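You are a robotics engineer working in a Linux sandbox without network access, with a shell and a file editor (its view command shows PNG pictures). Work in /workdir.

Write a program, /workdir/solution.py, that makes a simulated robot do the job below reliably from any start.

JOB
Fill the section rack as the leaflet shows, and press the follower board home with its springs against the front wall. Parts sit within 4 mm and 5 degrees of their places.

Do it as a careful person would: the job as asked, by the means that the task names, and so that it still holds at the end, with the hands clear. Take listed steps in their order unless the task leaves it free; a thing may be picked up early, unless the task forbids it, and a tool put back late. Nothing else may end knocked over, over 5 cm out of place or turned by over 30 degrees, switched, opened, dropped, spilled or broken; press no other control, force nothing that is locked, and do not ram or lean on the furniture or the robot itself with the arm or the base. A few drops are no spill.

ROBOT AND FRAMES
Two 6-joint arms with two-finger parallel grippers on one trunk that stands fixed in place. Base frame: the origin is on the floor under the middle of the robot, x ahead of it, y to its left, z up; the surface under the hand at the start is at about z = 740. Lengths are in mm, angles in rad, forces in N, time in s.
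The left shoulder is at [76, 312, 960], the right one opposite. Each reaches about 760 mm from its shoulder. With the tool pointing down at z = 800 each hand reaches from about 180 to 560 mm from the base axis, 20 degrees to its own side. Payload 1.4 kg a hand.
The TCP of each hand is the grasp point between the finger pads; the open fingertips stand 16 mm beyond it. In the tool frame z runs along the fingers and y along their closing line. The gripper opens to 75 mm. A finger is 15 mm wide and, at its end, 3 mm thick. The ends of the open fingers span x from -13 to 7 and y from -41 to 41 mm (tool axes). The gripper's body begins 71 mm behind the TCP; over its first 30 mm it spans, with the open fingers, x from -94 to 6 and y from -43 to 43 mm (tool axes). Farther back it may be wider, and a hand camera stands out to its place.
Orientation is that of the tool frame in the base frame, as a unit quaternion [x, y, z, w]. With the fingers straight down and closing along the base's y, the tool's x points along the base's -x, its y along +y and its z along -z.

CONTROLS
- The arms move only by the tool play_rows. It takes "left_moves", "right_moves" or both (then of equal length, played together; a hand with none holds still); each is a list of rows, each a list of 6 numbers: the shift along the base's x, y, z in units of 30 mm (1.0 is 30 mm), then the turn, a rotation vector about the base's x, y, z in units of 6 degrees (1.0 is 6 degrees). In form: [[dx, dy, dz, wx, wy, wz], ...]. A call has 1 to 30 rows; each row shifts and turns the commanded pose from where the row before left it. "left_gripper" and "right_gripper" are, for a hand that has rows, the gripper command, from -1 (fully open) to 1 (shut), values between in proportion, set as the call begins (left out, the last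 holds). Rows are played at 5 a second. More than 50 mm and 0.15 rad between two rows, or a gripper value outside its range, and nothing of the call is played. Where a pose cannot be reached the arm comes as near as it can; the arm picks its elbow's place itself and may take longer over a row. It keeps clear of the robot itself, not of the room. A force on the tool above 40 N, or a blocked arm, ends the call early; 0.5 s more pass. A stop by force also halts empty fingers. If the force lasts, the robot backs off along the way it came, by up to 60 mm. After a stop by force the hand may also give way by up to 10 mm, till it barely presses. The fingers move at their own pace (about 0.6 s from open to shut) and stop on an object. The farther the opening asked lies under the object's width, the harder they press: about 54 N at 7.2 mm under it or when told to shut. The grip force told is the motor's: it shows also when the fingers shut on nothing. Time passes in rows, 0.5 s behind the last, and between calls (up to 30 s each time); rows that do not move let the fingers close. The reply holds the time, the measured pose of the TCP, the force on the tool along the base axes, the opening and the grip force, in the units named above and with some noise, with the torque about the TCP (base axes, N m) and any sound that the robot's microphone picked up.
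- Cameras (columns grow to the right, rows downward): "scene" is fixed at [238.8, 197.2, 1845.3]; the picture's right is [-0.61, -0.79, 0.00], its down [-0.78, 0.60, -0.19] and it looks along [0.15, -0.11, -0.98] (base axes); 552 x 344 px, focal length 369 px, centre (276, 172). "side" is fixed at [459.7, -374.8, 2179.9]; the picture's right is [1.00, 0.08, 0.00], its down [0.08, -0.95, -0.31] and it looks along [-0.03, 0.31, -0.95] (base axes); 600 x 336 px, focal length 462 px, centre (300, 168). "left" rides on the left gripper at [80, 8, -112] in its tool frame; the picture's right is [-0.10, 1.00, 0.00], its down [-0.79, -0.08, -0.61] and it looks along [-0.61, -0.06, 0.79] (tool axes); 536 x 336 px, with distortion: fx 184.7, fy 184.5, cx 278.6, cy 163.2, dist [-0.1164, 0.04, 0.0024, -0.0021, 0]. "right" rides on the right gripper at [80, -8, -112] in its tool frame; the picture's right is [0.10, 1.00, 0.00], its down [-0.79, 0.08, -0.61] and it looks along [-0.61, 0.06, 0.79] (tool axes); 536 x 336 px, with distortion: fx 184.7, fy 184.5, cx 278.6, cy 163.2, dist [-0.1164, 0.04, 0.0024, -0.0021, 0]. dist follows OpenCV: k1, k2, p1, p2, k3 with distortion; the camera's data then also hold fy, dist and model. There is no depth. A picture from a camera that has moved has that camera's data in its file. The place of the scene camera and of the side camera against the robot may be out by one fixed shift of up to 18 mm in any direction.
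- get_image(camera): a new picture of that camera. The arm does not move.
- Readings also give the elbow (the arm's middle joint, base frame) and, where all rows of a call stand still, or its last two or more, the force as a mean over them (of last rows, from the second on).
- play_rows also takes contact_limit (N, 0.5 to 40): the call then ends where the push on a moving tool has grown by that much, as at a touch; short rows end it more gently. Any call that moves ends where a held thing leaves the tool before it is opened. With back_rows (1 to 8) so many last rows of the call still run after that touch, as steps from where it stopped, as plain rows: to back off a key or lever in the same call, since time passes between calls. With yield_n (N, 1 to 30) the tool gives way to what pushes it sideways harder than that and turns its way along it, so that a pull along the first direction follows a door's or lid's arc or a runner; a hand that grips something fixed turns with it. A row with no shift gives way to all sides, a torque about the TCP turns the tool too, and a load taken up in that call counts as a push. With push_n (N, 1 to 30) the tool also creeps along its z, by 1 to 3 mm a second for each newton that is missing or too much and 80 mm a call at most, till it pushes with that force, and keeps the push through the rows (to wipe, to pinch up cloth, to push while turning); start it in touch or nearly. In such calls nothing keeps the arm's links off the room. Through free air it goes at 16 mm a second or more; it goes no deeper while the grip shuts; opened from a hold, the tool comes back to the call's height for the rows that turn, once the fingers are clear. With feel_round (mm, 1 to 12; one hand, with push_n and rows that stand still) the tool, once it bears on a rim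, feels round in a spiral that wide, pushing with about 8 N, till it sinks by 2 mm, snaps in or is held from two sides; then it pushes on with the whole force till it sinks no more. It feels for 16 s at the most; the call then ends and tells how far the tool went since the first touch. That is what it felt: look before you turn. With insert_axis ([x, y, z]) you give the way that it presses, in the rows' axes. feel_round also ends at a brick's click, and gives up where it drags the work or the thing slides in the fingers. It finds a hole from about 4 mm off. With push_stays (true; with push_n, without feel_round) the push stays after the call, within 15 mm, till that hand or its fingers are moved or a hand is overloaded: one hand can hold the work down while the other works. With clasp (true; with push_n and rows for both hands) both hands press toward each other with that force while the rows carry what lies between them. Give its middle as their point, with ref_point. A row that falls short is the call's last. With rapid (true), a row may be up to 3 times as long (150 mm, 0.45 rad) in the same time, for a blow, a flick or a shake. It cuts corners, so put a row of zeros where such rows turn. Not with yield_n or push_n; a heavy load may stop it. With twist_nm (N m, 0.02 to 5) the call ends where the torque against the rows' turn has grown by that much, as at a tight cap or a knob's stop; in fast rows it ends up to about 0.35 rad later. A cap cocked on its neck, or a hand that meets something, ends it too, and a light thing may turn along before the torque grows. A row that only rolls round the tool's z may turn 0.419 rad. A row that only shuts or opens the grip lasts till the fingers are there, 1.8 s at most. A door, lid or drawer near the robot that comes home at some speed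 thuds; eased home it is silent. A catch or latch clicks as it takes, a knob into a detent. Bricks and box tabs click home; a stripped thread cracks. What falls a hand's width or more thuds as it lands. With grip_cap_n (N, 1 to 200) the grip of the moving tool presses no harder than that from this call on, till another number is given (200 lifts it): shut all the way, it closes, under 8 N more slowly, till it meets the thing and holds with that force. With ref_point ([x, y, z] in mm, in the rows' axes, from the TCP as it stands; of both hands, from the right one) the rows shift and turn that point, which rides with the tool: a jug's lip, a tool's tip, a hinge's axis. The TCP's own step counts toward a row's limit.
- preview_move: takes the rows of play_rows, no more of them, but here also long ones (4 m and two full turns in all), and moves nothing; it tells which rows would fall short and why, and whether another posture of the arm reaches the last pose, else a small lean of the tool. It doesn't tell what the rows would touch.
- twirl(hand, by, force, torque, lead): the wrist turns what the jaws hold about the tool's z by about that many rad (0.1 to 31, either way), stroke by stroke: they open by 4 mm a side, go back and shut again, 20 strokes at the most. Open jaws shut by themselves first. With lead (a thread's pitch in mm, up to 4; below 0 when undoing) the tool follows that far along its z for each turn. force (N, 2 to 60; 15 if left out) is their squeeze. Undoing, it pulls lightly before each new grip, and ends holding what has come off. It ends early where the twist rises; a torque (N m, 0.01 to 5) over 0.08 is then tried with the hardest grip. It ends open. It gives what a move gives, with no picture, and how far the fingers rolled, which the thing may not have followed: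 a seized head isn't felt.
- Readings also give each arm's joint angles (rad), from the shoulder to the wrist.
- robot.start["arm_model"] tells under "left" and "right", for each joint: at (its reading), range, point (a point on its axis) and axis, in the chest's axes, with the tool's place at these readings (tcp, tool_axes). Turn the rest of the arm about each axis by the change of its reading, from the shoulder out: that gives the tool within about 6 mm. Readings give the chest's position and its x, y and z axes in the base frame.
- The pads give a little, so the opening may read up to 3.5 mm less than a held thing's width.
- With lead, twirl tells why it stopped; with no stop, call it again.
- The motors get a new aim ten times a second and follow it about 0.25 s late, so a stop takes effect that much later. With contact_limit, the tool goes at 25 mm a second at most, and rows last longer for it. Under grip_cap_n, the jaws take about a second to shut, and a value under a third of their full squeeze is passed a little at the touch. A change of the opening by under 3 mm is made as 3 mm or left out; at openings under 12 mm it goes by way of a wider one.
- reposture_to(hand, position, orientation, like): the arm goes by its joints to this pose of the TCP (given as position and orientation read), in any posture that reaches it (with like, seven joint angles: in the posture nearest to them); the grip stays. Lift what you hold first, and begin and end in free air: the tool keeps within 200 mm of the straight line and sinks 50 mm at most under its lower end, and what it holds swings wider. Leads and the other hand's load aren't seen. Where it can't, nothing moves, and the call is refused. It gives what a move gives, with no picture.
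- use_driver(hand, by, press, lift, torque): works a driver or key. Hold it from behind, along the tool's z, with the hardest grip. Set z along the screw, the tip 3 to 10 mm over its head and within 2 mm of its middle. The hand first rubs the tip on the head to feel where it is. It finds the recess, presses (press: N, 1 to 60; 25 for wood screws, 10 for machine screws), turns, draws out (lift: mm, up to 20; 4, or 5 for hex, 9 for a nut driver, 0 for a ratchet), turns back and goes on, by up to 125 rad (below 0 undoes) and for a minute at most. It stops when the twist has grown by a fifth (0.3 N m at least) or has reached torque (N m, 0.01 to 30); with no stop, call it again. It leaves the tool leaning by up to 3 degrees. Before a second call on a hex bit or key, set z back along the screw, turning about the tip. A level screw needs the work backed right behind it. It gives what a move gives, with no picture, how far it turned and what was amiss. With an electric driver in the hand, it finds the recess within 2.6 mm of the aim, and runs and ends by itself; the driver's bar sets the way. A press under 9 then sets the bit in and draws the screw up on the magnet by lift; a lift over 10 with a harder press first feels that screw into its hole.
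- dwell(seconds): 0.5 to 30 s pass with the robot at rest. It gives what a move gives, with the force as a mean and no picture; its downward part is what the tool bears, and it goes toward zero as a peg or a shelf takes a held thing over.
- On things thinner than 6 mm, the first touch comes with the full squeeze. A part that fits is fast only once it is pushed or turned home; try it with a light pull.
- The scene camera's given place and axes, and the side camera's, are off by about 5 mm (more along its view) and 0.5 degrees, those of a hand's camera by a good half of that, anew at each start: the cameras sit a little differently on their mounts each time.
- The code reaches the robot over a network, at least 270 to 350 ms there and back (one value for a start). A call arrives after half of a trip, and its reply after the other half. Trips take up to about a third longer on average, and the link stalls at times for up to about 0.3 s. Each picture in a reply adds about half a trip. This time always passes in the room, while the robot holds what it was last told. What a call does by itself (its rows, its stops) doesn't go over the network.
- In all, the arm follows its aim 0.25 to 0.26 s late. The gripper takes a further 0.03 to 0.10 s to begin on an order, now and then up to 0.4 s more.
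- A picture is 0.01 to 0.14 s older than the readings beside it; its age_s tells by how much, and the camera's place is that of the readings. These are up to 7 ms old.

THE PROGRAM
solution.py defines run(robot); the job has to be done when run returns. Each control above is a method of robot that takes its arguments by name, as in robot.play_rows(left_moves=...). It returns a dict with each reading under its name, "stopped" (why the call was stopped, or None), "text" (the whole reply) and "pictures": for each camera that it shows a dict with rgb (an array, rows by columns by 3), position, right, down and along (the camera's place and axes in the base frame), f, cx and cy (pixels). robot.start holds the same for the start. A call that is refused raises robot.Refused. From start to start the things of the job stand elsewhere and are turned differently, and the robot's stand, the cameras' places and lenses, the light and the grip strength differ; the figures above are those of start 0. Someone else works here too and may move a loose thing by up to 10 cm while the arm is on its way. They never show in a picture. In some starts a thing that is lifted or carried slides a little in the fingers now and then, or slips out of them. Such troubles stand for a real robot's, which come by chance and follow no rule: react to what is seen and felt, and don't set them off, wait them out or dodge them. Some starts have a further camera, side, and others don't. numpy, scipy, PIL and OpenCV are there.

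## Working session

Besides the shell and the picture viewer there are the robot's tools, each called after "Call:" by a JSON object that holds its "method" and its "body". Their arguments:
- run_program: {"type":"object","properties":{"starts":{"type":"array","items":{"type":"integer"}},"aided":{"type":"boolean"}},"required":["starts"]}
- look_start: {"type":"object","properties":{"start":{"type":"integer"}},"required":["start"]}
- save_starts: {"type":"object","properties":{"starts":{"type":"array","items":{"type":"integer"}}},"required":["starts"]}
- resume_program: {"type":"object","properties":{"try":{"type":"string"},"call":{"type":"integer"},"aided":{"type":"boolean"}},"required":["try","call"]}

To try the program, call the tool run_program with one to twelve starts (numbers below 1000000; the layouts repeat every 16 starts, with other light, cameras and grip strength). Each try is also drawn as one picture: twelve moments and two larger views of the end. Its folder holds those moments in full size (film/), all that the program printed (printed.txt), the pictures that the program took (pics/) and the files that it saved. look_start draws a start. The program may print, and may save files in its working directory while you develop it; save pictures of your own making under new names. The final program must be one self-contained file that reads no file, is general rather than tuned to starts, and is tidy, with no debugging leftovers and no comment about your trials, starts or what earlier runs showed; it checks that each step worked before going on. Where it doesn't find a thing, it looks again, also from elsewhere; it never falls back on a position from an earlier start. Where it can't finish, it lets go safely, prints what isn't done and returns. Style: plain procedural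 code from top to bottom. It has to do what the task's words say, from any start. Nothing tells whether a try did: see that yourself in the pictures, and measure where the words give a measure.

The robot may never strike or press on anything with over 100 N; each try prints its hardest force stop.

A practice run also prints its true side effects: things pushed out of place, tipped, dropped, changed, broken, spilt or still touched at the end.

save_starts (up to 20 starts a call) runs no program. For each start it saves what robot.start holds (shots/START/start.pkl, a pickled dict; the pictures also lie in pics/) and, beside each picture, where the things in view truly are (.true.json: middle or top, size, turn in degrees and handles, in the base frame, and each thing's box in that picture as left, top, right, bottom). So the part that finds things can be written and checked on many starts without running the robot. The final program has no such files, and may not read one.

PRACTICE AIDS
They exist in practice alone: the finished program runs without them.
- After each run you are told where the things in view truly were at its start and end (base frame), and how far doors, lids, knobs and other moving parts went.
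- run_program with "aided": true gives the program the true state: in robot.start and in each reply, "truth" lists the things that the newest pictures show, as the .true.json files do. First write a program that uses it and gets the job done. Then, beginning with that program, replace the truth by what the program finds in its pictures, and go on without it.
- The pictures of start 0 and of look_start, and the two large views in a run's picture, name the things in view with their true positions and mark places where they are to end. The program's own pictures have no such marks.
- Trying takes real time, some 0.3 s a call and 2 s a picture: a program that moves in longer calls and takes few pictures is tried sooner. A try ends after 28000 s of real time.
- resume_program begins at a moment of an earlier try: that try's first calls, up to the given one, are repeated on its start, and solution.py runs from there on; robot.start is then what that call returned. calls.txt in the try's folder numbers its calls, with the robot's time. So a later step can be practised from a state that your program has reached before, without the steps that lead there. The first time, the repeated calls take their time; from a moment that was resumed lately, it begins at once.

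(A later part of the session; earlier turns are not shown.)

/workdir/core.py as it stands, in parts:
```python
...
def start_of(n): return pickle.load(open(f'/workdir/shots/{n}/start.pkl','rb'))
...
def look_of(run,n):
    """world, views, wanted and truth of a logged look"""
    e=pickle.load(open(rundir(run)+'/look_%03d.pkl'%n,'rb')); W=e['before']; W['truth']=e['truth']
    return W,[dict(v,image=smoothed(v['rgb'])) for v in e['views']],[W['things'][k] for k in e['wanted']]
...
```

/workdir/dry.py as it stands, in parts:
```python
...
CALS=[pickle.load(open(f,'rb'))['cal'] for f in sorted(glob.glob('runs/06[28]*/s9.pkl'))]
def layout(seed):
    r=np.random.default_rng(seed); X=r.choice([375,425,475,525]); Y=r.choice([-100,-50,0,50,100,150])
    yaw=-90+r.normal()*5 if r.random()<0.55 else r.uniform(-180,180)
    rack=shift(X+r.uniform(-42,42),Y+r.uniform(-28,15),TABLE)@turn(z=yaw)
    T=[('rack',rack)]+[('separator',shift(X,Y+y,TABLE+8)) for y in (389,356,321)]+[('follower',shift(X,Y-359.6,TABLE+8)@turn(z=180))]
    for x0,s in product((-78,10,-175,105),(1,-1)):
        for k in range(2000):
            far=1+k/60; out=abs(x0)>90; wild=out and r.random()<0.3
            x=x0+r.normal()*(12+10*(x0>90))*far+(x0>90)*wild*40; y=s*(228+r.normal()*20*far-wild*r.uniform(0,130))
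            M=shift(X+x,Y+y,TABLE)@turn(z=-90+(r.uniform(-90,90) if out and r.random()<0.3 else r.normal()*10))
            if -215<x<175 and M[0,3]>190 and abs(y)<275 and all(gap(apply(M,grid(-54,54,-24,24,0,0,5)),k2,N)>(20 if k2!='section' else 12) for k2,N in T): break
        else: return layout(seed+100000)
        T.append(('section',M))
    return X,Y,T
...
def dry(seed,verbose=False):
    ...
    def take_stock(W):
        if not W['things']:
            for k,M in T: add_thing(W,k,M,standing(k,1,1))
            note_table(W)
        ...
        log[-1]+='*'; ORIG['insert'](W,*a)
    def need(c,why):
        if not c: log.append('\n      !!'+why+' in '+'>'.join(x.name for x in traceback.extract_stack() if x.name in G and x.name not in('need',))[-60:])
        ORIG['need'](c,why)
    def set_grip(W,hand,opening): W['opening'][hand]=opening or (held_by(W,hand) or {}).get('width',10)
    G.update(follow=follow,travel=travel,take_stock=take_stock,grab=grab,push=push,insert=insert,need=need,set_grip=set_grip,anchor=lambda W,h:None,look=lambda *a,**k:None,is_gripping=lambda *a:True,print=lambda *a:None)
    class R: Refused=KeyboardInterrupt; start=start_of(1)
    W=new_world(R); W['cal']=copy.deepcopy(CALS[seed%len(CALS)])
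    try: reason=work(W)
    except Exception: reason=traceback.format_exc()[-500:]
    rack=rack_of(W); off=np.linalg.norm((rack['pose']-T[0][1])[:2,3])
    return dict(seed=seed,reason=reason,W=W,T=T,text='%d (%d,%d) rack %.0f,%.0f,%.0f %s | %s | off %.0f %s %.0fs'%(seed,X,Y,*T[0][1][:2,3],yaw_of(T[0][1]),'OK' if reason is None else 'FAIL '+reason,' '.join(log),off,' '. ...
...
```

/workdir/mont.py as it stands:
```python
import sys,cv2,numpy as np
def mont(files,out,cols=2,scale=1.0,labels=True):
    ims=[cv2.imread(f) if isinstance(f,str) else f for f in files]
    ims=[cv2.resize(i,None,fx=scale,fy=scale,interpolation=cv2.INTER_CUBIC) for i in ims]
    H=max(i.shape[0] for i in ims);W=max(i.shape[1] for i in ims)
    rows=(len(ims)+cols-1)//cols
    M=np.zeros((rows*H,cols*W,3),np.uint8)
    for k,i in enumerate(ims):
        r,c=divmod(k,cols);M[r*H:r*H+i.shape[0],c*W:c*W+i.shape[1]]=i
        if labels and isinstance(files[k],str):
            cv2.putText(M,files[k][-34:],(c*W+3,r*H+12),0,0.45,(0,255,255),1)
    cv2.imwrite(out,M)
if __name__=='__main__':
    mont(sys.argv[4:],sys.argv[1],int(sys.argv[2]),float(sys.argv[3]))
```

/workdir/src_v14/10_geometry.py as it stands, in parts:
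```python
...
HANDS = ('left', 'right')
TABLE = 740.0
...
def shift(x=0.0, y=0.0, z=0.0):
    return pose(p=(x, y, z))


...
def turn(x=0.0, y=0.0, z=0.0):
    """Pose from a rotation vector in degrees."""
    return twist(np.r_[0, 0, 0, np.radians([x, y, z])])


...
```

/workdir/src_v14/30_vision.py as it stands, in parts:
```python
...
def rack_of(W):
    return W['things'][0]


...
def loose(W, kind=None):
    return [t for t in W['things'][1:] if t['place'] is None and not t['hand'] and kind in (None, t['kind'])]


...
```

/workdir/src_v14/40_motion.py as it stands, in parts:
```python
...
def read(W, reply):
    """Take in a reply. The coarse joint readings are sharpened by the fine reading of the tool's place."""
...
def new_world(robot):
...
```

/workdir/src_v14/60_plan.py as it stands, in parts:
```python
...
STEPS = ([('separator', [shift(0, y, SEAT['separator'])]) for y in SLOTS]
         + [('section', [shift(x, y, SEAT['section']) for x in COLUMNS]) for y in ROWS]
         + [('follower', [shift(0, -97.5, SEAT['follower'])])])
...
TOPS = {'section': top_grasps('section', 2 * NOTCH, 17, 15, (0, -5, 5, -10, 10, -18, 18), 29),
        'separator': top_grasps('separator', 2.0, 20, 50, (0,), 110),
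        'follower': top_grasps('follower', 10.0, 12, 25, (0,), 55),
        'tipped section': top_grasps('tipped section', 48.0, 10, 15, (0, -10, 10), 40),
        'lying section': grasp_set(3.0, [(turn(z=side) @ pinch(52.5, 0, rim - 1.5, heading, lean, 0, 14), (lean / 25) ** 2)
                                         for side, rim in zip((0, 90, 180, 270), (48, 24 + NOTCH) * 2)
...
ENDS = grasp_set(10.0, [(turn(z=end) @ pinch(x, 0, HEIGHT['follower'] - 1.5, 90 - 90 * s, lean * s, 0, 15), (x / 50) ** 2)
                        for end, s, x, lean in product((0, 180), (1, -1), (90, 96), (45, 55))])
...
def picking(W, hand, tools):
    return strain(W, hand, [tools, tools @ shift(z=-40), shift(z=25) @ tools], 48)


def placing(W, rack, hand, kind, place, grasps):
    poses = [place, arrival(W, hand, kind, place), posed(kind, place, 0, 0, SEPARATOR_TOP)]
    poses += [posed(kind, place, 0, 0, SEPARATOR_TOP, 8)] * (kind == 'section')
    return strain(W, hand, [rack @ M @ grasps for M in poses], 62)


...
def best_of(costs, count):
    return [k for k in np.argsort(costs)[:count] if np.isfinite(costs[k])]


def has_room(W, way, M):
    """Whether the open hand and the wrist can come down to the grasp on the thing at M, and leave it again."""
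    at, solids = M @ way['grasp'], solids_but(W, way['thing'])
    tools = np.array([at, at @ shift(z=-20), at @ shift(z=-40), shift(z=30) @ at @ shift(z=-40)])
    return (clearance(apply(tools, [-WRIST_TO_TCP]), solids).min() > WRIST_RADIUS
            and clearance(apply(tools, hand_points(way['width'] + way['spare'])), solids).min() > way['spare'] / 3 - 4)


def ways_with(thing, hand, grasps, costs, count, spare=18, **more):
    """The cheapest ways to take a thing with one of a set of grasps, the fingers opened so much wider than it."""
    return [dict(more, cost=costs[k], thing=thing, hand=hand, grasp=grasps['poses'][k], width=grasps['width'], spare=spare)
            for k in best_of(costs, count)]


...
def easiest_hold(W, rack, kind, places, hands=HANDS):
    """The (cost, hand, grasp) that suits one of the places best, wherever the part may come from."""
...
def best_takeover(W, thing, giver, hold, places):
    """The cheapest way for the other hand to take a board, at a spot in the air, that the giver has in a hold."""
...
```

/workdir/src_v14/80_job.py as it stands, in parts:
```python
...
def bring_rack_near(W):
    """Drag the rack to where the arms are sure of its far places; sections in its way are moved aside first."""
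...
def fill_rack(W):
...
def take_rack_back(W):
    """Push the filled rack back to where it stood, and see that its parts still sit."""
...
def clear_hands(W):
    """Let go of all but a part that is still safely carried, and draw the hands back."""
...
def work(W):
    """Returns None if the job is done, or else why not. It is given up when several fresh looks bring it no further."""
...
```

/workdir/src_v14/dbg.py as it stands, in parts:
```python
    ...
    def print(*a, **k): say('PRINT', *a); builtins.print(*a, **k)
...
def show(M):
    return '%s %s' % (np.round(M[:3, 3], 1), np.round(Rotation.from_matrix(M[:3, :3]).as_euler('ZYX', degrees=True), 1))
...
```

```bash
cd /workdir && cat > d1.py <<'E'
from dry import *
for seed in (21,7,13):
    r=dry(seed); W=r['W']; print(r['text'].split('\n')[0]); rack=rack_of(W)['pose']; print('rack',show(rack))
    t=loose(W,'follower')[0]; places=STEPS[-1][1]; print('fol',show(t['pose']))
    for hand in HANDS:
        g=TOPS['follower']; put=placing(W,rack,hand,'follower',places[0],g['poses']); pick=picking(W,hand,t['pose']@g['poses'])
        print(hand,'put',np.isfinite(put).sum(),(put+g['costs']).min(),'pick',np.isfinite(pick).sum(),'both',(put+pick).min(),'ends',np.isfinite(picking(W,hand,t['pose']@ENDS['poses'])).sum())
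        for k in best_of(put+g['costs'],60)[::6]: print('     ',show(g['poses'][k]),round(put[k],1))
        for way in ways_with(t,hand,ENDS,ENDS['costs']+picking(W,hand,t['pose']@ENDS['poses']),24):
            tk=best_takeover(W,t,hand,way['grasp'],places)
            print('   end',show(way['grasp']),round(way['cost'],1),has_room(W,way,t['pose']),tk and round(tk['cost'],1))
E
python3 d1.py
```

```text
21 (425,100) rack 390,99,76 FAIL no follower can be brought to its place | racL6 sepL0* sepL0* sepL0* secL0* secL0* secL0* secR1* secR1* secL1* secR3* secR6 secL2* 
rack [370.5  79.1 740. ] [75.5  0.   0. ]
fol [ 425.  -259.6  748. ] [180.   0.   0.]
left put 0 inf pick 0 both inf ends 0
right put 9 2.6900721596263737 pick 50 both inf ends 0
      [-27.3   0.  109.8] [180.  35. 180.] 0.0
      [ -2.   0. 110.] [180.  30. 180.] 11.5
7 (525,50) rack 502,35,99 FAIL no follower can be brought to its place | secL1 racL8 sepL0* sepL0* sepL1* secL0* secL0* secL0* secL1* secL2* secR2 secL2* secR2 secL1* secL8 secL7* 
rack [441.9  74.9 740. ] [99.2  0.   0. ]
fol [ 525.  -309.6  748. ] [180.   0.   0.]
left put 21 2.6046357475448128 pick 0 both inf ends 0
      [ 27.   0. 110.] [180. -30. 180.] 0.5
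      [  1.7   0.  110.1] [180. -25. 180.] 3.3
      [ 26.    0.  110.4] [180. -15. 180.] 5.5
      [-10.2  -0.  109.8] [ -0.  35. 180.] 10.5
right put 0 inf pick 31 both inf ends 4
   end [ 90.8  -0.  107.1] [ -0.  55. 180.] 3.2 True None
   end [ 90.7  -0.  107.2] [ -0.  45. 180.] 3.2 True None
   end [ 96.8  -0.  107.1] [ -0.  55. 180.] 3.7 True None
   end [ 96.7  -0.  107.2] [ -0.  45. 180.] 3.7 True None
13 (525,150) rack 505,125,112 FAIL no follower can be brought to its place | racL8 sepL0* sepL0* sepL0* secL0* secL0* secL0* secL1* secL1* secL2* secR3 secL1* secL8 secL3* 
rack [445.  145.3 740. ] [112.   0.   0.]
fol [ 525.  -209.6  748. ] [180.   0.   0.]
left put 29 1.987537404580402 pick 0 both inf ends 0
      [  2.3  -0.  109.8] [ -0.  35. 180.] 0.0
      [ 27.3  -0.  109.8] [ -0.  35. 180.] 0.0
      [-10.5  -0.  110. ] [ -0.  30. 180.] 2.2
      [ 13.5   0.  110.4] [180. -15. 180.] 3.8
      [ 26.4  -0.  110.3] [ -0.  20. 180.] 5.1
right put 0 inf pick 31 both inf ends 4
   end [ 90.8  -0.  107.1] [ -0.  55. 180.] 3.2 True None
   end [ 90.7  -0.  107.2] [ -0.  45. 180.] 3.2 True None
   end [ 96.8  -0.  107.1] [ -0.  55. 180.] 3.7 True None
   end [ 96.7  -0.  107.2] [ -0.  45. 180.] 3.7 True None
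```

```bash
cd /workdir && python3 - <<'E'
s=open('dry.py').read()
s=s.replace("Y=r.choice([-100,-50,0,50,100,150])","Y=r.choice([-100,-50,0,50,100,150,200],p=[.04,.18,.2,.18,.2,.16,.04])")
s=s.replace("yaw=-90+r.normal()*5 if r.random()<0.55 else r.uniform(-180,180)","yaw=(-90,0,90,180,r.uniform(-180,180))[seed//1000%100]+r.uniform(-12,12)")
s=s.replace("    try: reason=work(W)\n","    try: clear_hands(W); take_stock(W); bring_rack_near(W); fill_rack(W); take_rack_back(W); reason=None\n    except Trouble as e: reason=str(e)\n")
s=s.replace("log.append('\\n      !!'+why+' in '+","log.append('!!'+")
s=s.replace("[-60:])","[-40:])")
open('dry.py','w').write(s)
E
(python3 dry.py '[k*1000+n for n in range(30) for k in range(4)]' > v/dry0.txt 2>&1 &) ; python3 - <<'E'
from core import *
import glob
P=sorted(glob.glob('runs/068_start224/ov_*.jpg'))
print(open('runs/068_start224/out.txt').read().split('-- follower',1)[1][:3000])
E
```

```text
 9 at [ 473. -314.] right cost 7.8 G [ 90.7  -0.  107.2] [ -0.  45. 180.] -> [320.  20.] -105 t 1379.7
  100 grab      69 c [  53.4 -341.8   62. ] z 7.6..8.4 rot [-0.6 -0.2 -2.3] T [  53.3 -336.1   62. ] tilt 0 foot 8 R 410 30 2
      grip 9.6
  101 lift      77 c [  45.7 -340.5   84.1] z 25.1..35.1 rot [-0.8  2.6 -2.5] T [  46.3 -335.8   83. ] tilt 2 foot 26 R 410 30 2
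  102 hand_over 83 c [-171.9   12.3  175.3] z 117.4..125.3 rot [-1.3  1.8 72.4] T [-177.7   12.2  175. ] tilt 1 foot 120 R 410 30 2
-- follower 9 at [16. -2.] left cost 4.6 G [-27.3   0.  109.8] [180.  35. 180.] -> [240.  40.] -105 t 1415.3
  103 grab      78 c [-172.3   11.2  177.4] z 120.1..126.7 rot [-1.1  1.5 72.5] T [-176.7   12.2  175. ] tilt 1 foot 120 R 410 30 2
      grip 9.6
  104 hand_over 95 c [-171.8   13.3  176.5] z 121.5..123.4 rot [-0.4  0.4 72.7] T [-176.6   13.2  175. ] tilt 0 foot 121 R 410 30 2
  105 insert    79/71 c [ -6.1 -96.6 187.3] z 131.4..135.3 rot [ 0.7 -1.  -0.5] T [  -4.6 -102.9  187. ] tilt 1 foot 131 R 410 30 2
  106 line_up   74/71 c [   0.7 -100.   178.8] z 120.2..129.5 rot [-0.3 -2.5  0.1] T [   2.3 -106.1  178. ] tilt 2 foot 120 R 410 30 2
      lined     c [   0.8 -100.1  179. ] z 120.4..129.8 rot [-0.3 -2.5  0.1] q3 64
  107 enter_rim 75/64 c [ -1.  -97.8 156.4] z 101.1..103.8 rot [0.6 0.7 0.2] T [   0.4 -103.1  156. ] tilt 1 foot 101 R 410 30 2
  108 sinks_fre 71/62 c [  0.4 -96.6 144.8] z 90.3..91.2 rot [0.2 0.2 0. ] T [   1.4 -102.1  145. ] tilt 0 foot 91 R 410 30 2
      let go c [ -0.2 -96.3  68.1] z 13.7..14.5 rot [ 0.4  0.2 -0.1] open 14
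  109 seat_part 77/68/72/77 c [  0.3 -96.7  60.3] z 5.8..6.7 rot [-0.3  0.2 -0.2] T [   0.4 -102.1   61. ] tilt 0 foot 7 R 410 30 2
  110 press     78/62 c [  0.2 -96.5  60.4] z 5.9..6.9 rot [-0.1  0.3 -0.3] T [   0.4 -102.1   61. ] tilt 0 foot 7 R 410 30 2
  111 seat_part 78/66/62/74 c [ -0.3 -97.4  60.1] z 6.0..6.2 rot [-0.8  0.  -0.1] T [   1.4 -102.1   61. ] tilt 0 foot 7 R 410 30 2
-- push [409.  28.] left cost 0.0 G [-129.    0.  117.] [180.   0. 180.] -> [500.  32.] home [499.8  28.1 740. ] [2.8 0.  0.1] t 1543.0
  112 push      81 [408.   27.5 740.4] [2.4 0.1 0. ] T [ 0.  0. 58.] tilt 0 foot 0 R 410 30 2
  113 push      71 [489.6  31.7 740.4] [2.5 0.1 0. ] T [ 0. -0. 58.] tilt 0 foot 0 R 492 35 2
  114 seat_part 76/76/84/81 c [ -1.  -97.4  60.7] z 6.4..7.1 rot [-0.8  0.2 -0. ] T [   0.4 -102.1   61. ] tilt 0 foot 7 R 492 35 2
  115 press     76/72 c [ -1.1 -97.3  60.9] z 6.6..7.2 rot [-0.7  0.1 -0.2] T [   0.4 -102.1   61. ] tilt 0 foot 7 R 492 35 2
  116 seat_part 75/77/85/77 c [  0.  -96.5  61.6] z 6.5..8.7 rot [-0.   0.6 -0.5] T [   1.4 -102.1   61. ] tilt 0 foot 7 R 492 35 2
STATE s15 t 1629.9 calls 699
STATE s16 t 1647.0 calls 704
VERDICT [2.4 0.  1. ] [2, 1, 1, 2, 2, 2, 2, 0, 1, 1, 1, 2]
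```

```bash
cd /workdir && python3 - <<'E'
from core import *
ims=[]
for n in (100,102,103,107):
    W,views,_=look_of('068_start224',n)
    ims+=[cv2.resize(v['rgb'][...,::-1],None,fx=1.4,fy=1.4,interpolation=cv2.INTER_CUBIC) for v in views]
cv2.imwrite('v/a.png',np.vstack([np.hstack(ims[i:i+2]) for i in range(0,6,2)]))
E
```

```text
(no output)
```

View /workdir/v/a.png

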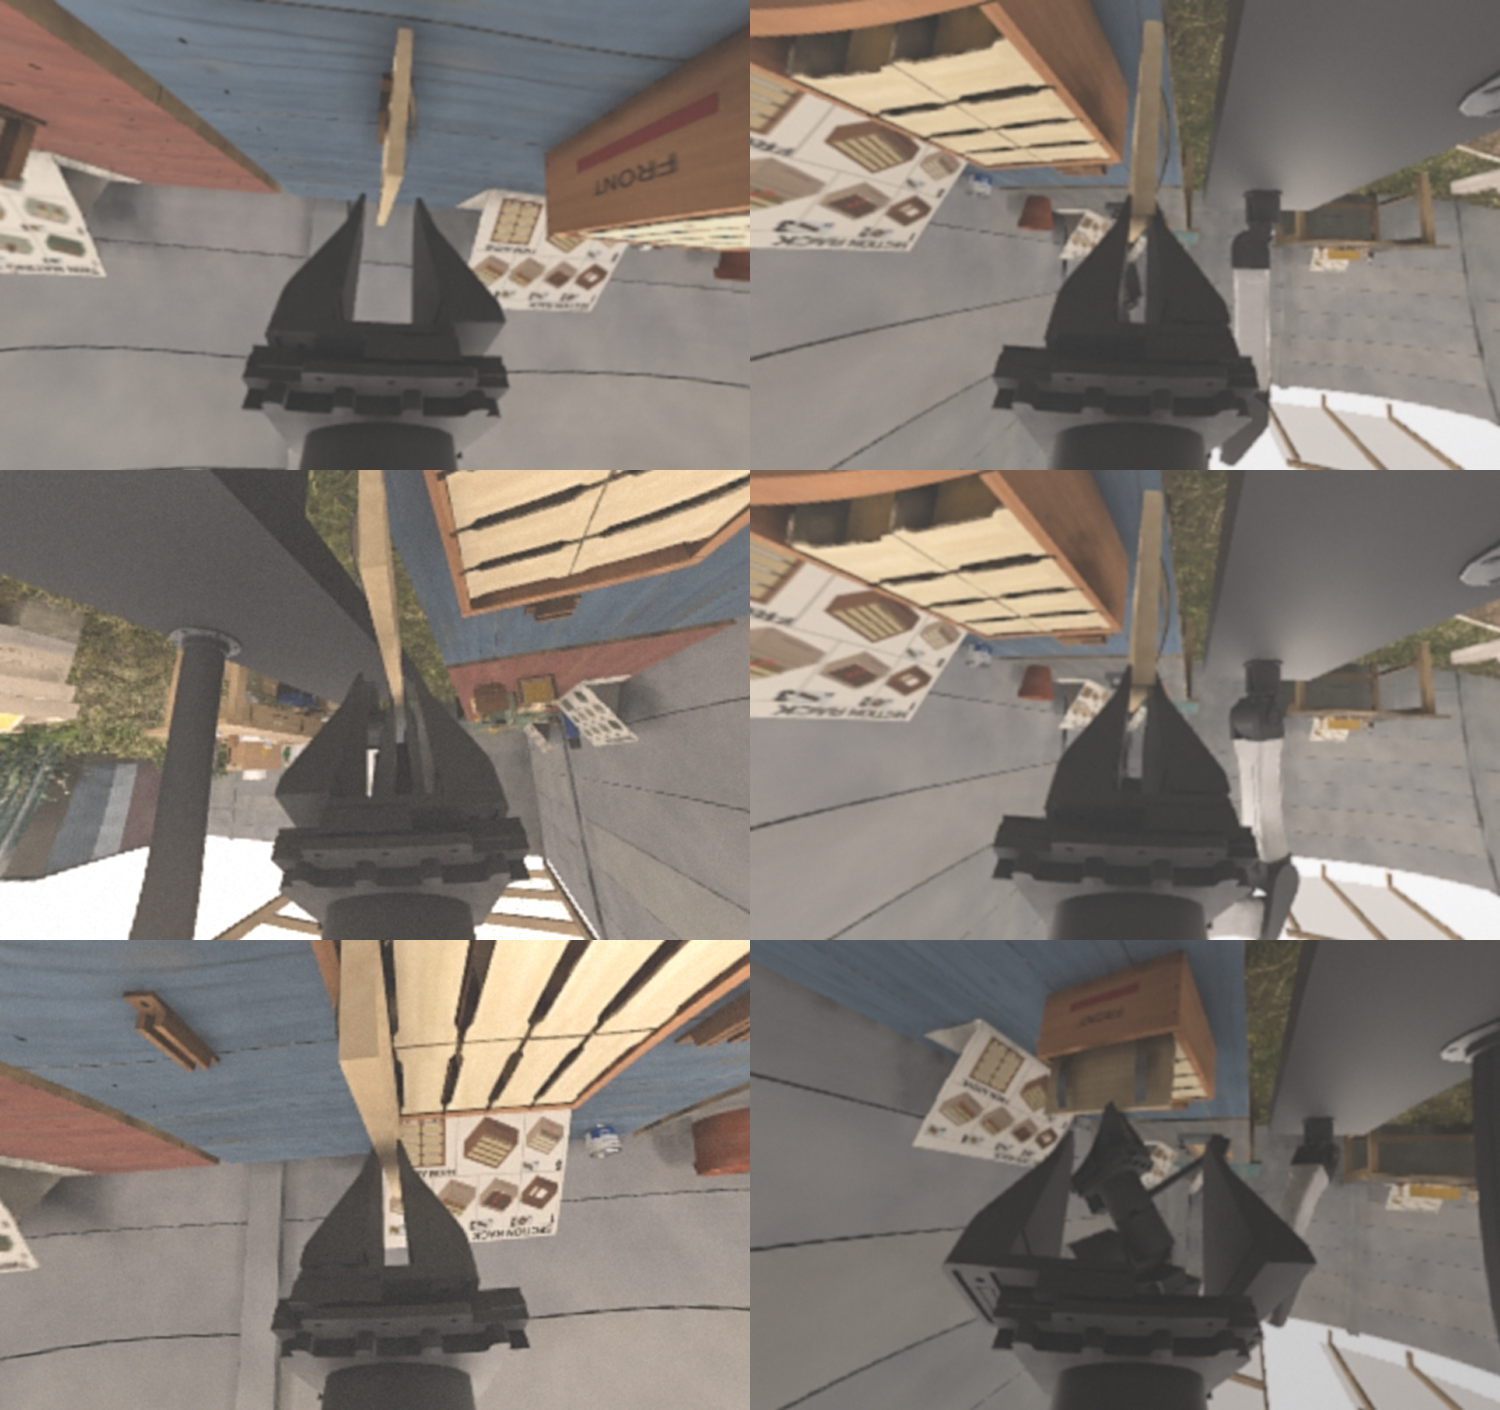

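```bash
cd /workdir && sleep 570; wc -l v/dry0.txt
```

```text
71 v/dry0.txt
```

```bash
cd /workdir && cat > drysum.py <<'E'
import sys,re,collections
L=[l.rstrip() for l in open(sys.argv[1]) if re.match(r'\d+ \(',l)]; lim=float(sys.argv[2]) if len(sys.argv)>2 else 9
for k in range(5):
    C=[l for l in L if int(l.split()[0])//1000%100==k]
    if not C: continue
    print('== class',(-90,0,90,180,'any')[k],len(C),dict(collections.Counter(re.search(r'(OK|FAIL [^|]*)',l)[1][:32] for l in C)))
    for l in C:
        head,steps,tail=l.split('|'); worst=max([0]+[float(x) for x in re.findall(r'(?:sec|sep|fol)[LR](\d+)',steps)])
        warn=re.findall(r'(?:hit|hands|body|limit)\S+',tail); off=float(tail.split()[1])
        if 'FAIL' in head or worst>lim or warn or off>45: print(l[:230])
E
sleep 420; python3 drysum.py v/dry0.txt
```

```text
== class -90 30 {'FAIL no hand can push the rack b': 2, 'OK': 25, 'FAIL no separator can be brought': 2, 'FAIL no section can be brought t': 1}
0 (525,0) rack 551,11,-102 FAIL no hand can push the rack back | secL1 secL1 secL1 racL9 sepL10* sepL0* sepL0* secL3* secL3* secL1* secL3* secR1* secR3 secL0* secL5 secL0* secR7 secL0* folR1* pushL0 !!run>take_rack_back>best_push 
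2 (525,0) rack 533,3,-100 FAIL no separator can be brought to its place | secR0 racL9 !!run>fill_rack>fetch>pick_up | off 100  20s
7 (525,150) rack 508,160,-97 FAIL no section can be brought to its place | secL0 racL8 sepL0* sepL0* sepL0* secL1* secL0* secL0* secL0* secL1* secL1* secR3* !!run>fill_rack>fetch>pick_up | off 100  27s
10 (525,-50) rack 526,-72,-98 FAIL no hand can push the rack back | secL0 secL0 racR8 sepL3* sepL1* sepL0* secR1* secL3* secR0* secL1* secR0* secL1* secR2* secL6 secR0* folR0* pushR0 !!run>take_rack_back>best_push | off 39  46s
11 (375,50) rack 345,62,-101 OK | sepL0* sepL0* sepL0* secL0* secL1* secL0* secL0* secR0* secR1* secL3 secL4* secR12 secL0* folR0* | off 0  7s
15 (525,150) rack 531,128,-101 OK | racL8 sepL10* sepL0* sepL0* secL4* secL3* secL0* secL1* secL2* secL3* secL4 secL0* secR5 secL0* folR5* pushL0 | off 24  16s
18 (525,100) rack 564,96,-100 FAIL no separator can be brought to its place | secR1 secR6 racL9 !!run>fill_rack>fetch>pick_up | off 126  34s
27 (375,0) rack 411,6,-94 OK | racR6 sepL1* sepL0* sepL0* secL0* secR1* secR0* secL1* secR0* secL0* secR4* secL4 secL0* folR0* pushL0 | off 4 body-19@11 9s
== class 0 30 {'FAIL no follower can be brought ': 9, 'OK': 21}
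1000 (375,100) rack 377,80,-7 FAIL no follower can be brought to its place | sepL0* sepL0* sepL0* secL0* secL0* secL0* secL0* secR1* secR2* secL5* secR8 secR4* !!run>fill_rack>fetch>pick_up | off 0 body-15@10 6s
1001 (525,-100) rack 489,-119,9 FAIL no follower can be brought to its place | racR8 secL1 secL2 racR6 sepL1* sepL1* sepL7* secL0* secL2* secR0* secR2* secR0* secR1* secR4 secR0* secL12 secR1* !!run>fill_rack>fetch>pick_up | off 1
1002 (475,0) rack 461,-4,-3 OK | racL7 sepL0* sepL0* sepL1* secL0* secL1* secL0* secR2* secR0* secR1* secR1* secL5 secR0* folR10 folL6* pushL0 | off 3  17s
1003 (425,0) rack 446,3,4 FAIL no follower can be brought to its place | racL7 sepL0* sepL0* sepL1* secL0* secL1* secR0* secL2* secR0* secR1* secR0* secL8 secR1* !!run>fill_rack>fetch>pick_up | off 40  14s
1004 (475,-50) rack 485,-42,-3 OK | secL1 racR7 sepL0* sepL0* sepL1* secL0* secL1* secL0* secR2* secR0* secR1* secR0* secL6 secR1* folR13 folL10* pushL0 | off 16  34s
1005 (425,150) rack 453,164,3 OK | sepL0* sepL0* sepL0* secL0* secL1* secL0* secL1* secL0* secL1* secL2* secR0 secL2* folL13 folR5* | off 0  11s
1008 (425,150) rack 466,158,12 FAIL no follower can be brought to its place | sepL0* sepL0* sepL0* secL0* secL0* secL0* secL1* secL0* secL1* secL4* secL1 secL3* !!run>fill_rack>fetch>pick_up | off 0  10s
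1009 (475,0) rack 502,-2,-5 OK | secL1 racL8 sepL0* sepL1* sepL1* secL0* secL1* secL0* secR3* secR0* secR1* secR2* secL6 secR1* folR11 folL7* pushR0 | off 7  29s
1011 (425,50) rack 392,39,-10 FAIL no follower can be brought to its place | sepL0* sepL0* sepL0* secL0* secL1* secL0* secL1* secR0* secL2* secR0* secR3* !!run>fill_rack>fetch>pick_up | off 0  6s
1013 (375,-50) rack 393,-68,-1 FAIL no follower can be brought to its place | sepL0* sepL1* sepL4* secR0* secR2* secR0* secR1* secR2* secL2* secR5* secR4 secR0* !!run>fill_rack>fetch>pick_up | off 0  7s
1014 (475,50) rack 476,32,12 OK | racL7 sepL0* sepL1* sepL2* secL0* secL1* secR0* secR2* secR0* secR2* secL2* secR4 secR1* folR12 folL8* pushL0 | off 11  20s
1019 (425,0) rack 401,2,8 FAIL no follower can be brought to its place | sepL0* sepL0* sepL1* secL0* secL1* secL0* secL1* secR0* secR1* secR0* secR1* !!run>fill_rack>fetch>pick_up | off 0  6s
1020 (525,0) rack 490,-9,5 OK | racL8 sepL0* sepL0* sepL1* secL0* secL1* secL0* secR2* secR0* secR1* secL5* secR4 secR1* folR10 folL7* pushL0 | off 7  13s
1021 (375,-50) rack 348,-37,-9 FAIL no follower can be brought to its place | sepL0* sepL0* sepL1* secL0* secL1* secR0* secR1* secR0* secR1* secR4* secL2 secR0* !!run>fill_rack>fetch>pick_up | off 0  5s
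1023 (425,150) rack 452,134,6 FAIL no follower can be brought to its place | sepL0* sepL0* sepL0* secL0* secL0* secL0* secL1* secL0* secL1* secL0* secR1 secL2* !!run>fill_rack>fetch>pick_up | off 0  9s
1024 (475,0) rack 485,-26,9 OK | secR0 racR7 sepL0* sepL1* sepL2* secL0* secL1* secR0* secR1* secR0* secR3* secL4* secL5 secR1* folR26 folL22* pushL0 | off 13  27s
== class 90 30 {'FAIL no follower can be brought ': 28, 'FAIL no separator can be brought': 1, 'FAIL no section can be brought t': 1}
2000 (375,100) rack 387,84,90 FAIL no follower can be brought to its place | sepL0* sepL0* sepL0* secL0* secL0* secL0* secL0* secL1* secL4* secR2 secL0* secR5 secR7 secL3* !!run>fill_rack>fetch>pick_up | off 0  10s
2001 (375,-50) rack 369,-63,101 FAIL no follower can be brought to its place | sepL0* sepL1* sepL1* secR0* secR0* secR0* secL1* secL1* secL3* secR4 secR5* secL5 secL2* !!run>fill_rack>fetch>pick_up | off 0 body-33@11 7s
2002 (525,200) rack 541,179,82 FAIL no follower can be brought to its place | racL8 sepL0* sepL1* sepL5* secL0* secL0* secL0* secL0* secL1* secL2* secR5 secL4* secL5 secL4* !!run>fill_rack>fetch>pick_up | off 100  19s
2003 (525,150) rack 565,128,102 FAIL no follower can be brought to its place | racL9 sepL0* sepL0* sepL0* secL0* secL0* secL0* secL1* secL1* secL4* secR3 secL0* secL6 secL4* !!run>fill_rack>fetch>pick_up | off 120  19s
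2004 (475,0) rack 479,-26,94 FAIL no follower can be brought to its place | racL7 sepL0* sepL0* sepL1* secL0* secR0* secL0* secR0* secL1* secR1* secR3* secL5* !!run>fill_rack>fetch>pick_up | off 102  15s
2005 (425,50) rack 384,47,100 FAIL no follower can be brought to its place | sepL0* sepL0* sepL0* secL0* secL0* secL0* secL1* secR1* secR1 secL2* secR5* secR5 secL1* !!run>fill_rack>fetch>pick_up | off 0  9s
2006 (375,50) rack 358,63,87 FAIL no follower can be brought to its place | sepL0* sepL0* sepL0* secL0* secL0* secL0* secR0* secR1* secL3* secL4* secR4 secR2* !!run>fill_rack>fetch>pick_up | off 0 body-17@11 6s
2007 (425,50) rack 408,48,94 FAIL no follower can be brought to its place | sepL0* sepL0* sepL0* secL0* secL0* secL0* secL1* secL1* secR3* secR0 secL1* secL7* !!run>fill_rack>fetch>pick_up | off 0  8s
2008 (475,100) rack 454,105,78 FAIL no follower can be brought to its place | secR1 racL7 sepL0* sepL0* sepL1* secL0* secL0* secL0* secR1* secR1* secL1* secR2* secR7 secL2* !!run>fill_rack>fetch>pick_up | off 85  16s
2009 (525,100) rack 511,80,88 FAIL no follower can be brought to its place | racL8 sepL0* sepL0* sepL1* secL0* secL0* secL0* secL1* secL2* secL3* secR3 secL1* secR4 secL8* !!run>fill_rack>fetch>pick_up | off 100  19s
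2010 (525,50) rack 555,43,84 FAIL no separator can be brought to its place | secL1 racL9 sepL0* sepL2* !!run>fill_rack>fetch>pick_up | off 102  18s
2011 (475,0) rack 488,-11,84 FAIL no follower can be brought to its place | racL7 sepL0* sepL0* sepL1* secR0* secR0* secR0* secL1* secL1* secR1* secL1* secL6 secR1* !!run>fill_rack>fetch>pick_up | off 120  17s
2012 (525,-50) rack 554,-44,85 FAIL no follower can be brought to its place | racL9 sepL0* sepL1* sepL3* secL0* secR0* secR0* secL1* secR1* secL3* secL7* secR4 secR3* !!run>fill_rack>fetch>pick_up | off 140  18s
2013 (425,0) rack 453,-4,101 FAIL no follower can be brought to its place | racR7 sepL0* sepL0* sepL0* secL0* secR0* secL0* secR0* secR0* secL1* secR2* secL5* !!run>fill_rack>fetch>pick_up | off 82  12s
2014 (425,100) rack 450,115,91 FAIL no follower can be brought to its place | racL7 sepL0* sepL0* sepL0* secL0* secL0* secL0* secL0* secL0* secL1* secL2* secR5* !!run>fill_rack>fetch>pick_up | off 82  11s
2015 (525,0) rack 497,-22,101 FAIL no section can be brought to its place | secL1 secL1 racR8 sepL0* sepL1* sepL2* secL0* secR1* secL1* secR2* secL2* secR5* secL5* secR5 secR0 secR0 secR0 !!run>fill_rack>fetch>pick_up | off 72  21
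2016 (375,0) rack 392,13,88 FAIL no follower can be brought to its place | sepL0* sepL0* sepL1* secL0* secR0* secL0* secR1* secL1* secR1* secL2* secR4 secR5* !!run>fill_rack>fetch>pick_up | off 0  7s
2017 (425,50) rack 387,55,89 FAIL no follower can be brought to its place | sepL0* sepL0* sepL1* secL0* secL0* secL0* secR1* secL1* secR1* secL2* secR3* !!run>fill_rack>fetch>pick_up | off 0  6s
2018 (425,-50) rack 395,-70,102 FAIL no follower can be brought to its place | racR6 sepL0* sepL1* sepL1* secR0* secR0* secR0* secR0* secL1* secR2* secL2* secL7 secR1* !!run>fill_rack>fetch>pick_up | off 28  9s
2019 (425,50) rack 400,41,101 FAIL no follower can be brought to its place | sepL0* sepL0* sepL1* secL0* secR0* secL0* secR1* secL0* secL2* secL1* secR6* !!run>fill_rack>fetch>pick_up | off 0  6s
2020 (375,50) rack 361,60,95 FAIL no follower can be brought to its place | sepL0* sepL0* sepL0* secL0* secL0* secL0* secR0* secR1* secR4* secL3* secR7 secL2* !!run>fill_rack>fetch>pick_up | off 0  6s
2021 (525,150) rack 536,124,86 FAIL no follower can be brought to its place | racL8 sepL0* sepL0* sepL1* secL0* secL0* secL0* secL0* secL1* secL3* secR2 secL1* secR4 secL2* !!run>fill_rack>fetch>pick_up | off 120  21s
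2022 (475,-50) rack 489,-46,79 FAIL no follower can be brought to its place | racR7 sepL0* sepL1* sepL2* secR0* secR0* secR0* secR0* secR1* secL2* secL5* secR6 secR0* !!run>fill_rack>fetch>pick_up | off 120  17s
2023 (425,0) rack 442,-5,89 FAIL no follower can be brought to its place | secR0 racR6 sepL0* sepL0* sepL0* secL0* secL0* secL0* secR1* secL0* secR1* secR2* secR4 secL2* !!run>fill_rack>fetch>pick_up | off 80  28s
2024 (375,-50) rack 417,-72,97 FAIL no follower can be brought to its place | racR7 sepL0* sepL0* sepL1* secL0* secR0* secL0* secR0* secR0* secL1* secR4 secR4* secL4 secL5* !!run>fill_rack>fetch>pick_up | off 63  12s
2025 (425,0) rack 465,-25,98 FAIL no follower can be brought to its place | racL7 sepL0* sepL0* sepL0* secL0* secR0* secL0* secR0* secL0* secR1* secL1* secR1* !!run>fill_rack>fetch>pick_up | off 108  15s
2026 (525,100) rack 513,106,87 FAIL no follower can be brought to its place | racL8 sepL0* sepL0* sepL1* secL0* secL0* secL0* secL1* secR3* secR3 secL0* secL4 secL1* secL8 secL2* !!run>fill_rack>fetch>pick_up | off 100  19s
2027 (475,0) rack 471,2,90 FAIL no follower can be brought to its place | racL7 sepL0* sepL0* sepL1* secL0* secL0* secL0* secR1* secL1* secR2* secR2 secL1* secR6* !!run>fill_rack>fetch>pick_up | off 63  16s
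2028 (475,50) rack 504,39,102 FAIL no follower can be brought to its place | secL0 racL8 sepL0* sepL0* sepL0* secL0* secL0* secL0* secR1* secR1* secL1* secR2* secR6 secL3* !!run>fill_rack>fetch>pick_up | off 140  32s
2029 (425,-100) rack 427,-116,96 FAIL no follower can be brought to its place | racR6 sepL0* sepL1* sepL1* secR0* secR0* secR0* secR0* secR1* secR1* secL2* secL4 secR1* !!run>fill_rack>fetch>pick_up | off 63  11s
== class 180 30 {'FAIL no follower can be brought ': 15, 'OK': 13, 'FAIL no section can be brought t': 2}
3000 (525,0) rack 506,-21,173 FAIL no follower can be brought to its place | racL8 sepL1* sepL0* sepL0* secR0* secR2* secL0* secL2* secL0* secL3* secR11 secL0* secR7 secL1* !!run>fill_rack>fetch>pick_up | off 89  13s
3001 (425,150) rack 389,151,-175 FAIL no follower can be brought to its place | sepL0* sepL0* sepL0* secL0* secL1* secL0* secL0* secL0* secL0* secL1* secR2 secL0* !!run>fill_rack>fetch>pick_up | off 0  8s
3002 (425,50) rack 396,61,178 FAIL no follower can be brought to its place | sepL0* sepL0* sepL0* secL0* secR2* secL0* secL1* secL0* secL1* secR1 secL0* secR3 secL0* !!run>fill_rack>fetch>pick_up | off 0  9s
3003 (525,150) rack 496,153,-175 FAIL no follower can be brought to its place | racL8 sepL0* sepL0* sepL1* secL0* secL1* secL0* secL1* secL1* secR2 secL0* secL4 secL0* secL6 secL0* !!run>fill_rack>fetch>pick_up | off 60  15s
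3004 (425,200) rack 405,179,-178 FAIL no follower can be brought to its place | sepL0* sepL0* sepL0* secL0* secL1* secL0* secL0* secL0* secL1* secL1* secR3 secL0* !!run>fill_rack>fetch>pick_up | off 0  8s
3005 (475,200) rack 502,208,-175 FAIL no follower can be brought to its place | racL8 sepL0* sepL0* sepL0* secL0* secL1* secL0* secL1* secL0* secL2* secL3* secR6 secL0* !!run>fill_rack>fetch>pick_up | off 40  16s
3006 (375,0) rack 341,-10,176 OK | sepL1* sepL0* sepL0* secR0* secR0* secR0* secL1* secL0* secL1* secL3* secR16 secL1* folR2* | off 0  6s
3007 (525,150) rack 514,153,-176 FAIL no follower can be brought to its place | racL8 sepL0* sepL0* sepL0* secL0* secL1* secL0* secL1* secL1* secL2* secR3 secL0* secR5 secL0* !!run>fill_rack>fetch>pick_up | off 63  15s
3008 (525,150) rack 488,154,-174 FAIL no follower can be brought to its place | racL7 sepL0* sepL0* sepL1* secL0* secL1* secL0* secL1* secL1* secR3 secL0* secL5 secL0* secL11 secL0* !!run>fill_rack>fetch>pick_up | off 45  16s
3009 (425,0) rack 407,9,169 FAIL no follower can be brought to its place | sepL1* sepL0* sepL0* secR0* secR1* secL0* secL2* secL0* secL1* secL0* secR4 secL1* !!run>fill_rack>fetch>pick_up | off 0  7s
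3010 (525,0) rack 523,-18,170 FAIL no follower can be brought to its place | racL9 sepL1* sepL1* sepL0* secR0* secR1* secL0* secR2* secL0* secL2* secL3* secR10 secL2* !!run>fill_rack>fetch>pick_up | off 102  14s
3011 (525,50) rack 524,23,-179 FAIL no follower can be brought to its place | racL8 sepL1* sepL0* sepL0* secR0* secR2* secL0* secL1* secL0* secL1* secL4* secR7 secL0* !!run>fill_rack>fetch>pick_up | off 102  17s
3017 (375,150) rack 414,143,173 FAIL no follower can be brought to its place | sepL0* sepL0* sepL0* secL0* secL1* secL0* secL0* secL0* secL1* secL4* secL5 secL3* !!run>fill_rack>fetch>pick_up | off 0  8s
3018 (475,100) rack 444,91,179 FAIL no follower can be brought to its place | racL7 sepL0* sepL0* sepL0* secL0* secL2* secL0* secL1* secL0* secR2 secL1* secL4 secL0* secR7 secL1* !!run>fill_rack>fetch>pick_up | off 20  16s
3019 (525,100) rack 538,98,-178 FAIL no follower can be brought to its place | racL8 sepL1* sepL0* sepL0* secL0* secL2* secL0* secL1* secL3* secR2 secL1* secL5* secR11 secL0* !!run>fill_rack>fetch>pick_up | off 122  20s
3020 (475,50) rack 510,60,168 FAIL no follower can be brought to its place | racL8 sepL0* sepL0* sepL0* secL0* secL2* secL0* secL1* secL0* secL2* secR2 secL0* secR4 secL1* !!run>fill_rack>fetch>pick_up | off 80  19s
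3022 (525,100) rack 505,111,173 FAIL no section can be brought to its place | racL8 sepL0* sepL0* sepL0* secL0* secL2* secL0* secL1* secL2* secR3 secL1* secL4 secL0* !!run>fill_rack>fetch>pick_up | off 60  14s
3025 (525,-100) rack 505,-91,171 OK | secL0 racR8 sepL13* sepL2* sepL1* secR0* secR1* secR0* secR1* secL1* secR5* secL1* secL5 secL3* folR3* pushR0 | off 10  19s
3026 (375,-50) rack 377,-72,-179 FAIL no section can be brought to its place | racL5 sepL2* sepL1* sepL0* secR0* secR0* secR0* secR1* secL0* secL1* secL4 secL3* !!run>fill_rack>fetch>pick_up | off 40  10s
3028 (375,-50) rack 411,-72,171 OK | racR6 sepL3* sepL1* sepL0* secR0* secR0* secR0* secR0* secL0* secL2* secL6 secL0* secR15 secL1* folR2* pushL0 | off 13  11s
```

```bash
cd /workdir && cat > d2.py <<'E'
from dry import *
class R: Refused=KeyboardInterrupt; start=start_of(1)
W=new_world(R); W['cal']=copy.deepcopy(CALS[2])
xs=range(300,481,20); ys=range(200,-161,-40)
def ch(c): return '#' if c>99 else '%d'%c if c<9.99 else '+'
for yaw in (-102,-90,-78,-12,12,78,90,102,168,192):
    print('yaw',yaw,' x=300..480;  sepL | sepAny | sections | folL | folR')
    for y in ys:
        row=[]
        for kind,hands in (('separator',['left']),('separator',HANDS),('section',HANDS),('follower',['left']),('follower',['right'])):
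            row.append(''.join(ch(max(easiest_hold(W,shift(x,y,TABLE)@turn(z=yaw),kind,[p],hands)[0] for k,P in STEPS if k==kind for p in P)) for x in xs))
        print('%5d'%y,' | '.join(row))
E
python3 d2.py
```

```text
yaw -102  x=300..480;  sepL | sepAny | sections | folL | folRTraceback (most recent call last):
  File "/workdir/d2.py", line 11, in <module>
    row.append(''.join(ch(max(easiest_hold(W,shift(x,y,TABLE)@turn(z=yaw),kind,[p],hands)[0] for k,P in STEPS if k==kind for p in P)) for x in xs))
               ~~~~~~~^^^^^^^^^^^^^^^^^^^^^^^^^^^^^^^^^^^^^^^^^^^^^^^^^^^^^^^^^^^^^^^^^^^^^^^^^^^^^^^^^^^^^^^^^^^^^^^^^^^^^^^^^^^^^^^^^^^^^^^^^^^^
  File "/workdir/d2.py", line 11, in <genexpr>
    row.append(''.join(ch(max(easiest_hold(W,shift(x,y,TABLE)@turn(z=yaw),kind,[p],hands)[0] for k,P in STEPS if k==kind for p in P)) for x in xs))
                          ~~~^^^^^^^^^^^^^^^^^^^^^^^^^^^^^^^^^^^^^^^^^^^^^^^^^^^^^^^^^^^^^^^^^^^^^^^^^^^^^^^^^^^^^^^^^^^^^^^^^^^^^^^
  File "/workdir/d2.py", line 11, in <genexpr>
    row.append(''.join(ch(max(easiest_hold(W,shift(x,y,TABLE)@turn(z=yaw),kind,[p],hands)[0] for k,P in STEPS if k==kind for p in P)) for x in xs))
                              ~~~~~~~~~~~~^^^^^^^^^^^^^^^^^^^^^^^^^^^^^^^^^^^^^^^^^^^^^^^
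  File "/workdir/src/60_plan.py", line 200, in easiest_hold
    holds = [(grasps['costs'] + placing(W, rack, hand, kind, place, grasps['poses']), hand)
                                ~~~~~~~^^^^^^^^^^^^^^^^^^^^^^^^^^^^^^^^^^^^^^^^^^^^^
  File "/workdir/src/60_plan.py", line 115, in placing
    poses = [place, arrival(W, hand, kind, place), posed(kind, place, 0, 0, SEPARATOR_TOP)]
                    ~~~~~~~^^^^^^^^^^^^^^^^^^^^^^
  File "/workdir/src/60_plan.py", line 92, in arrival
    return posed(kind, place, 0, 0, RACK_HEIGHT + 20, 0, TIP[kind] * low_end(W, hand, place))
                                                                     ~~~~~~~^^^^^^^^^^^^^^^^
  File "/workdir/src/60_plan.py", line 88, in low_end
    return np.sign(x or apply(inverse(rack_of(W)['pose']), [shoulder(hand)])[0, 0])
                                      ~~~~~~~^^^
  File "/workdir/src/30_vision.py", line 144, in rack_of
    return W['things'][0]
           ~~~~~~~~~~~^^^
IndexError: list index out of range
```

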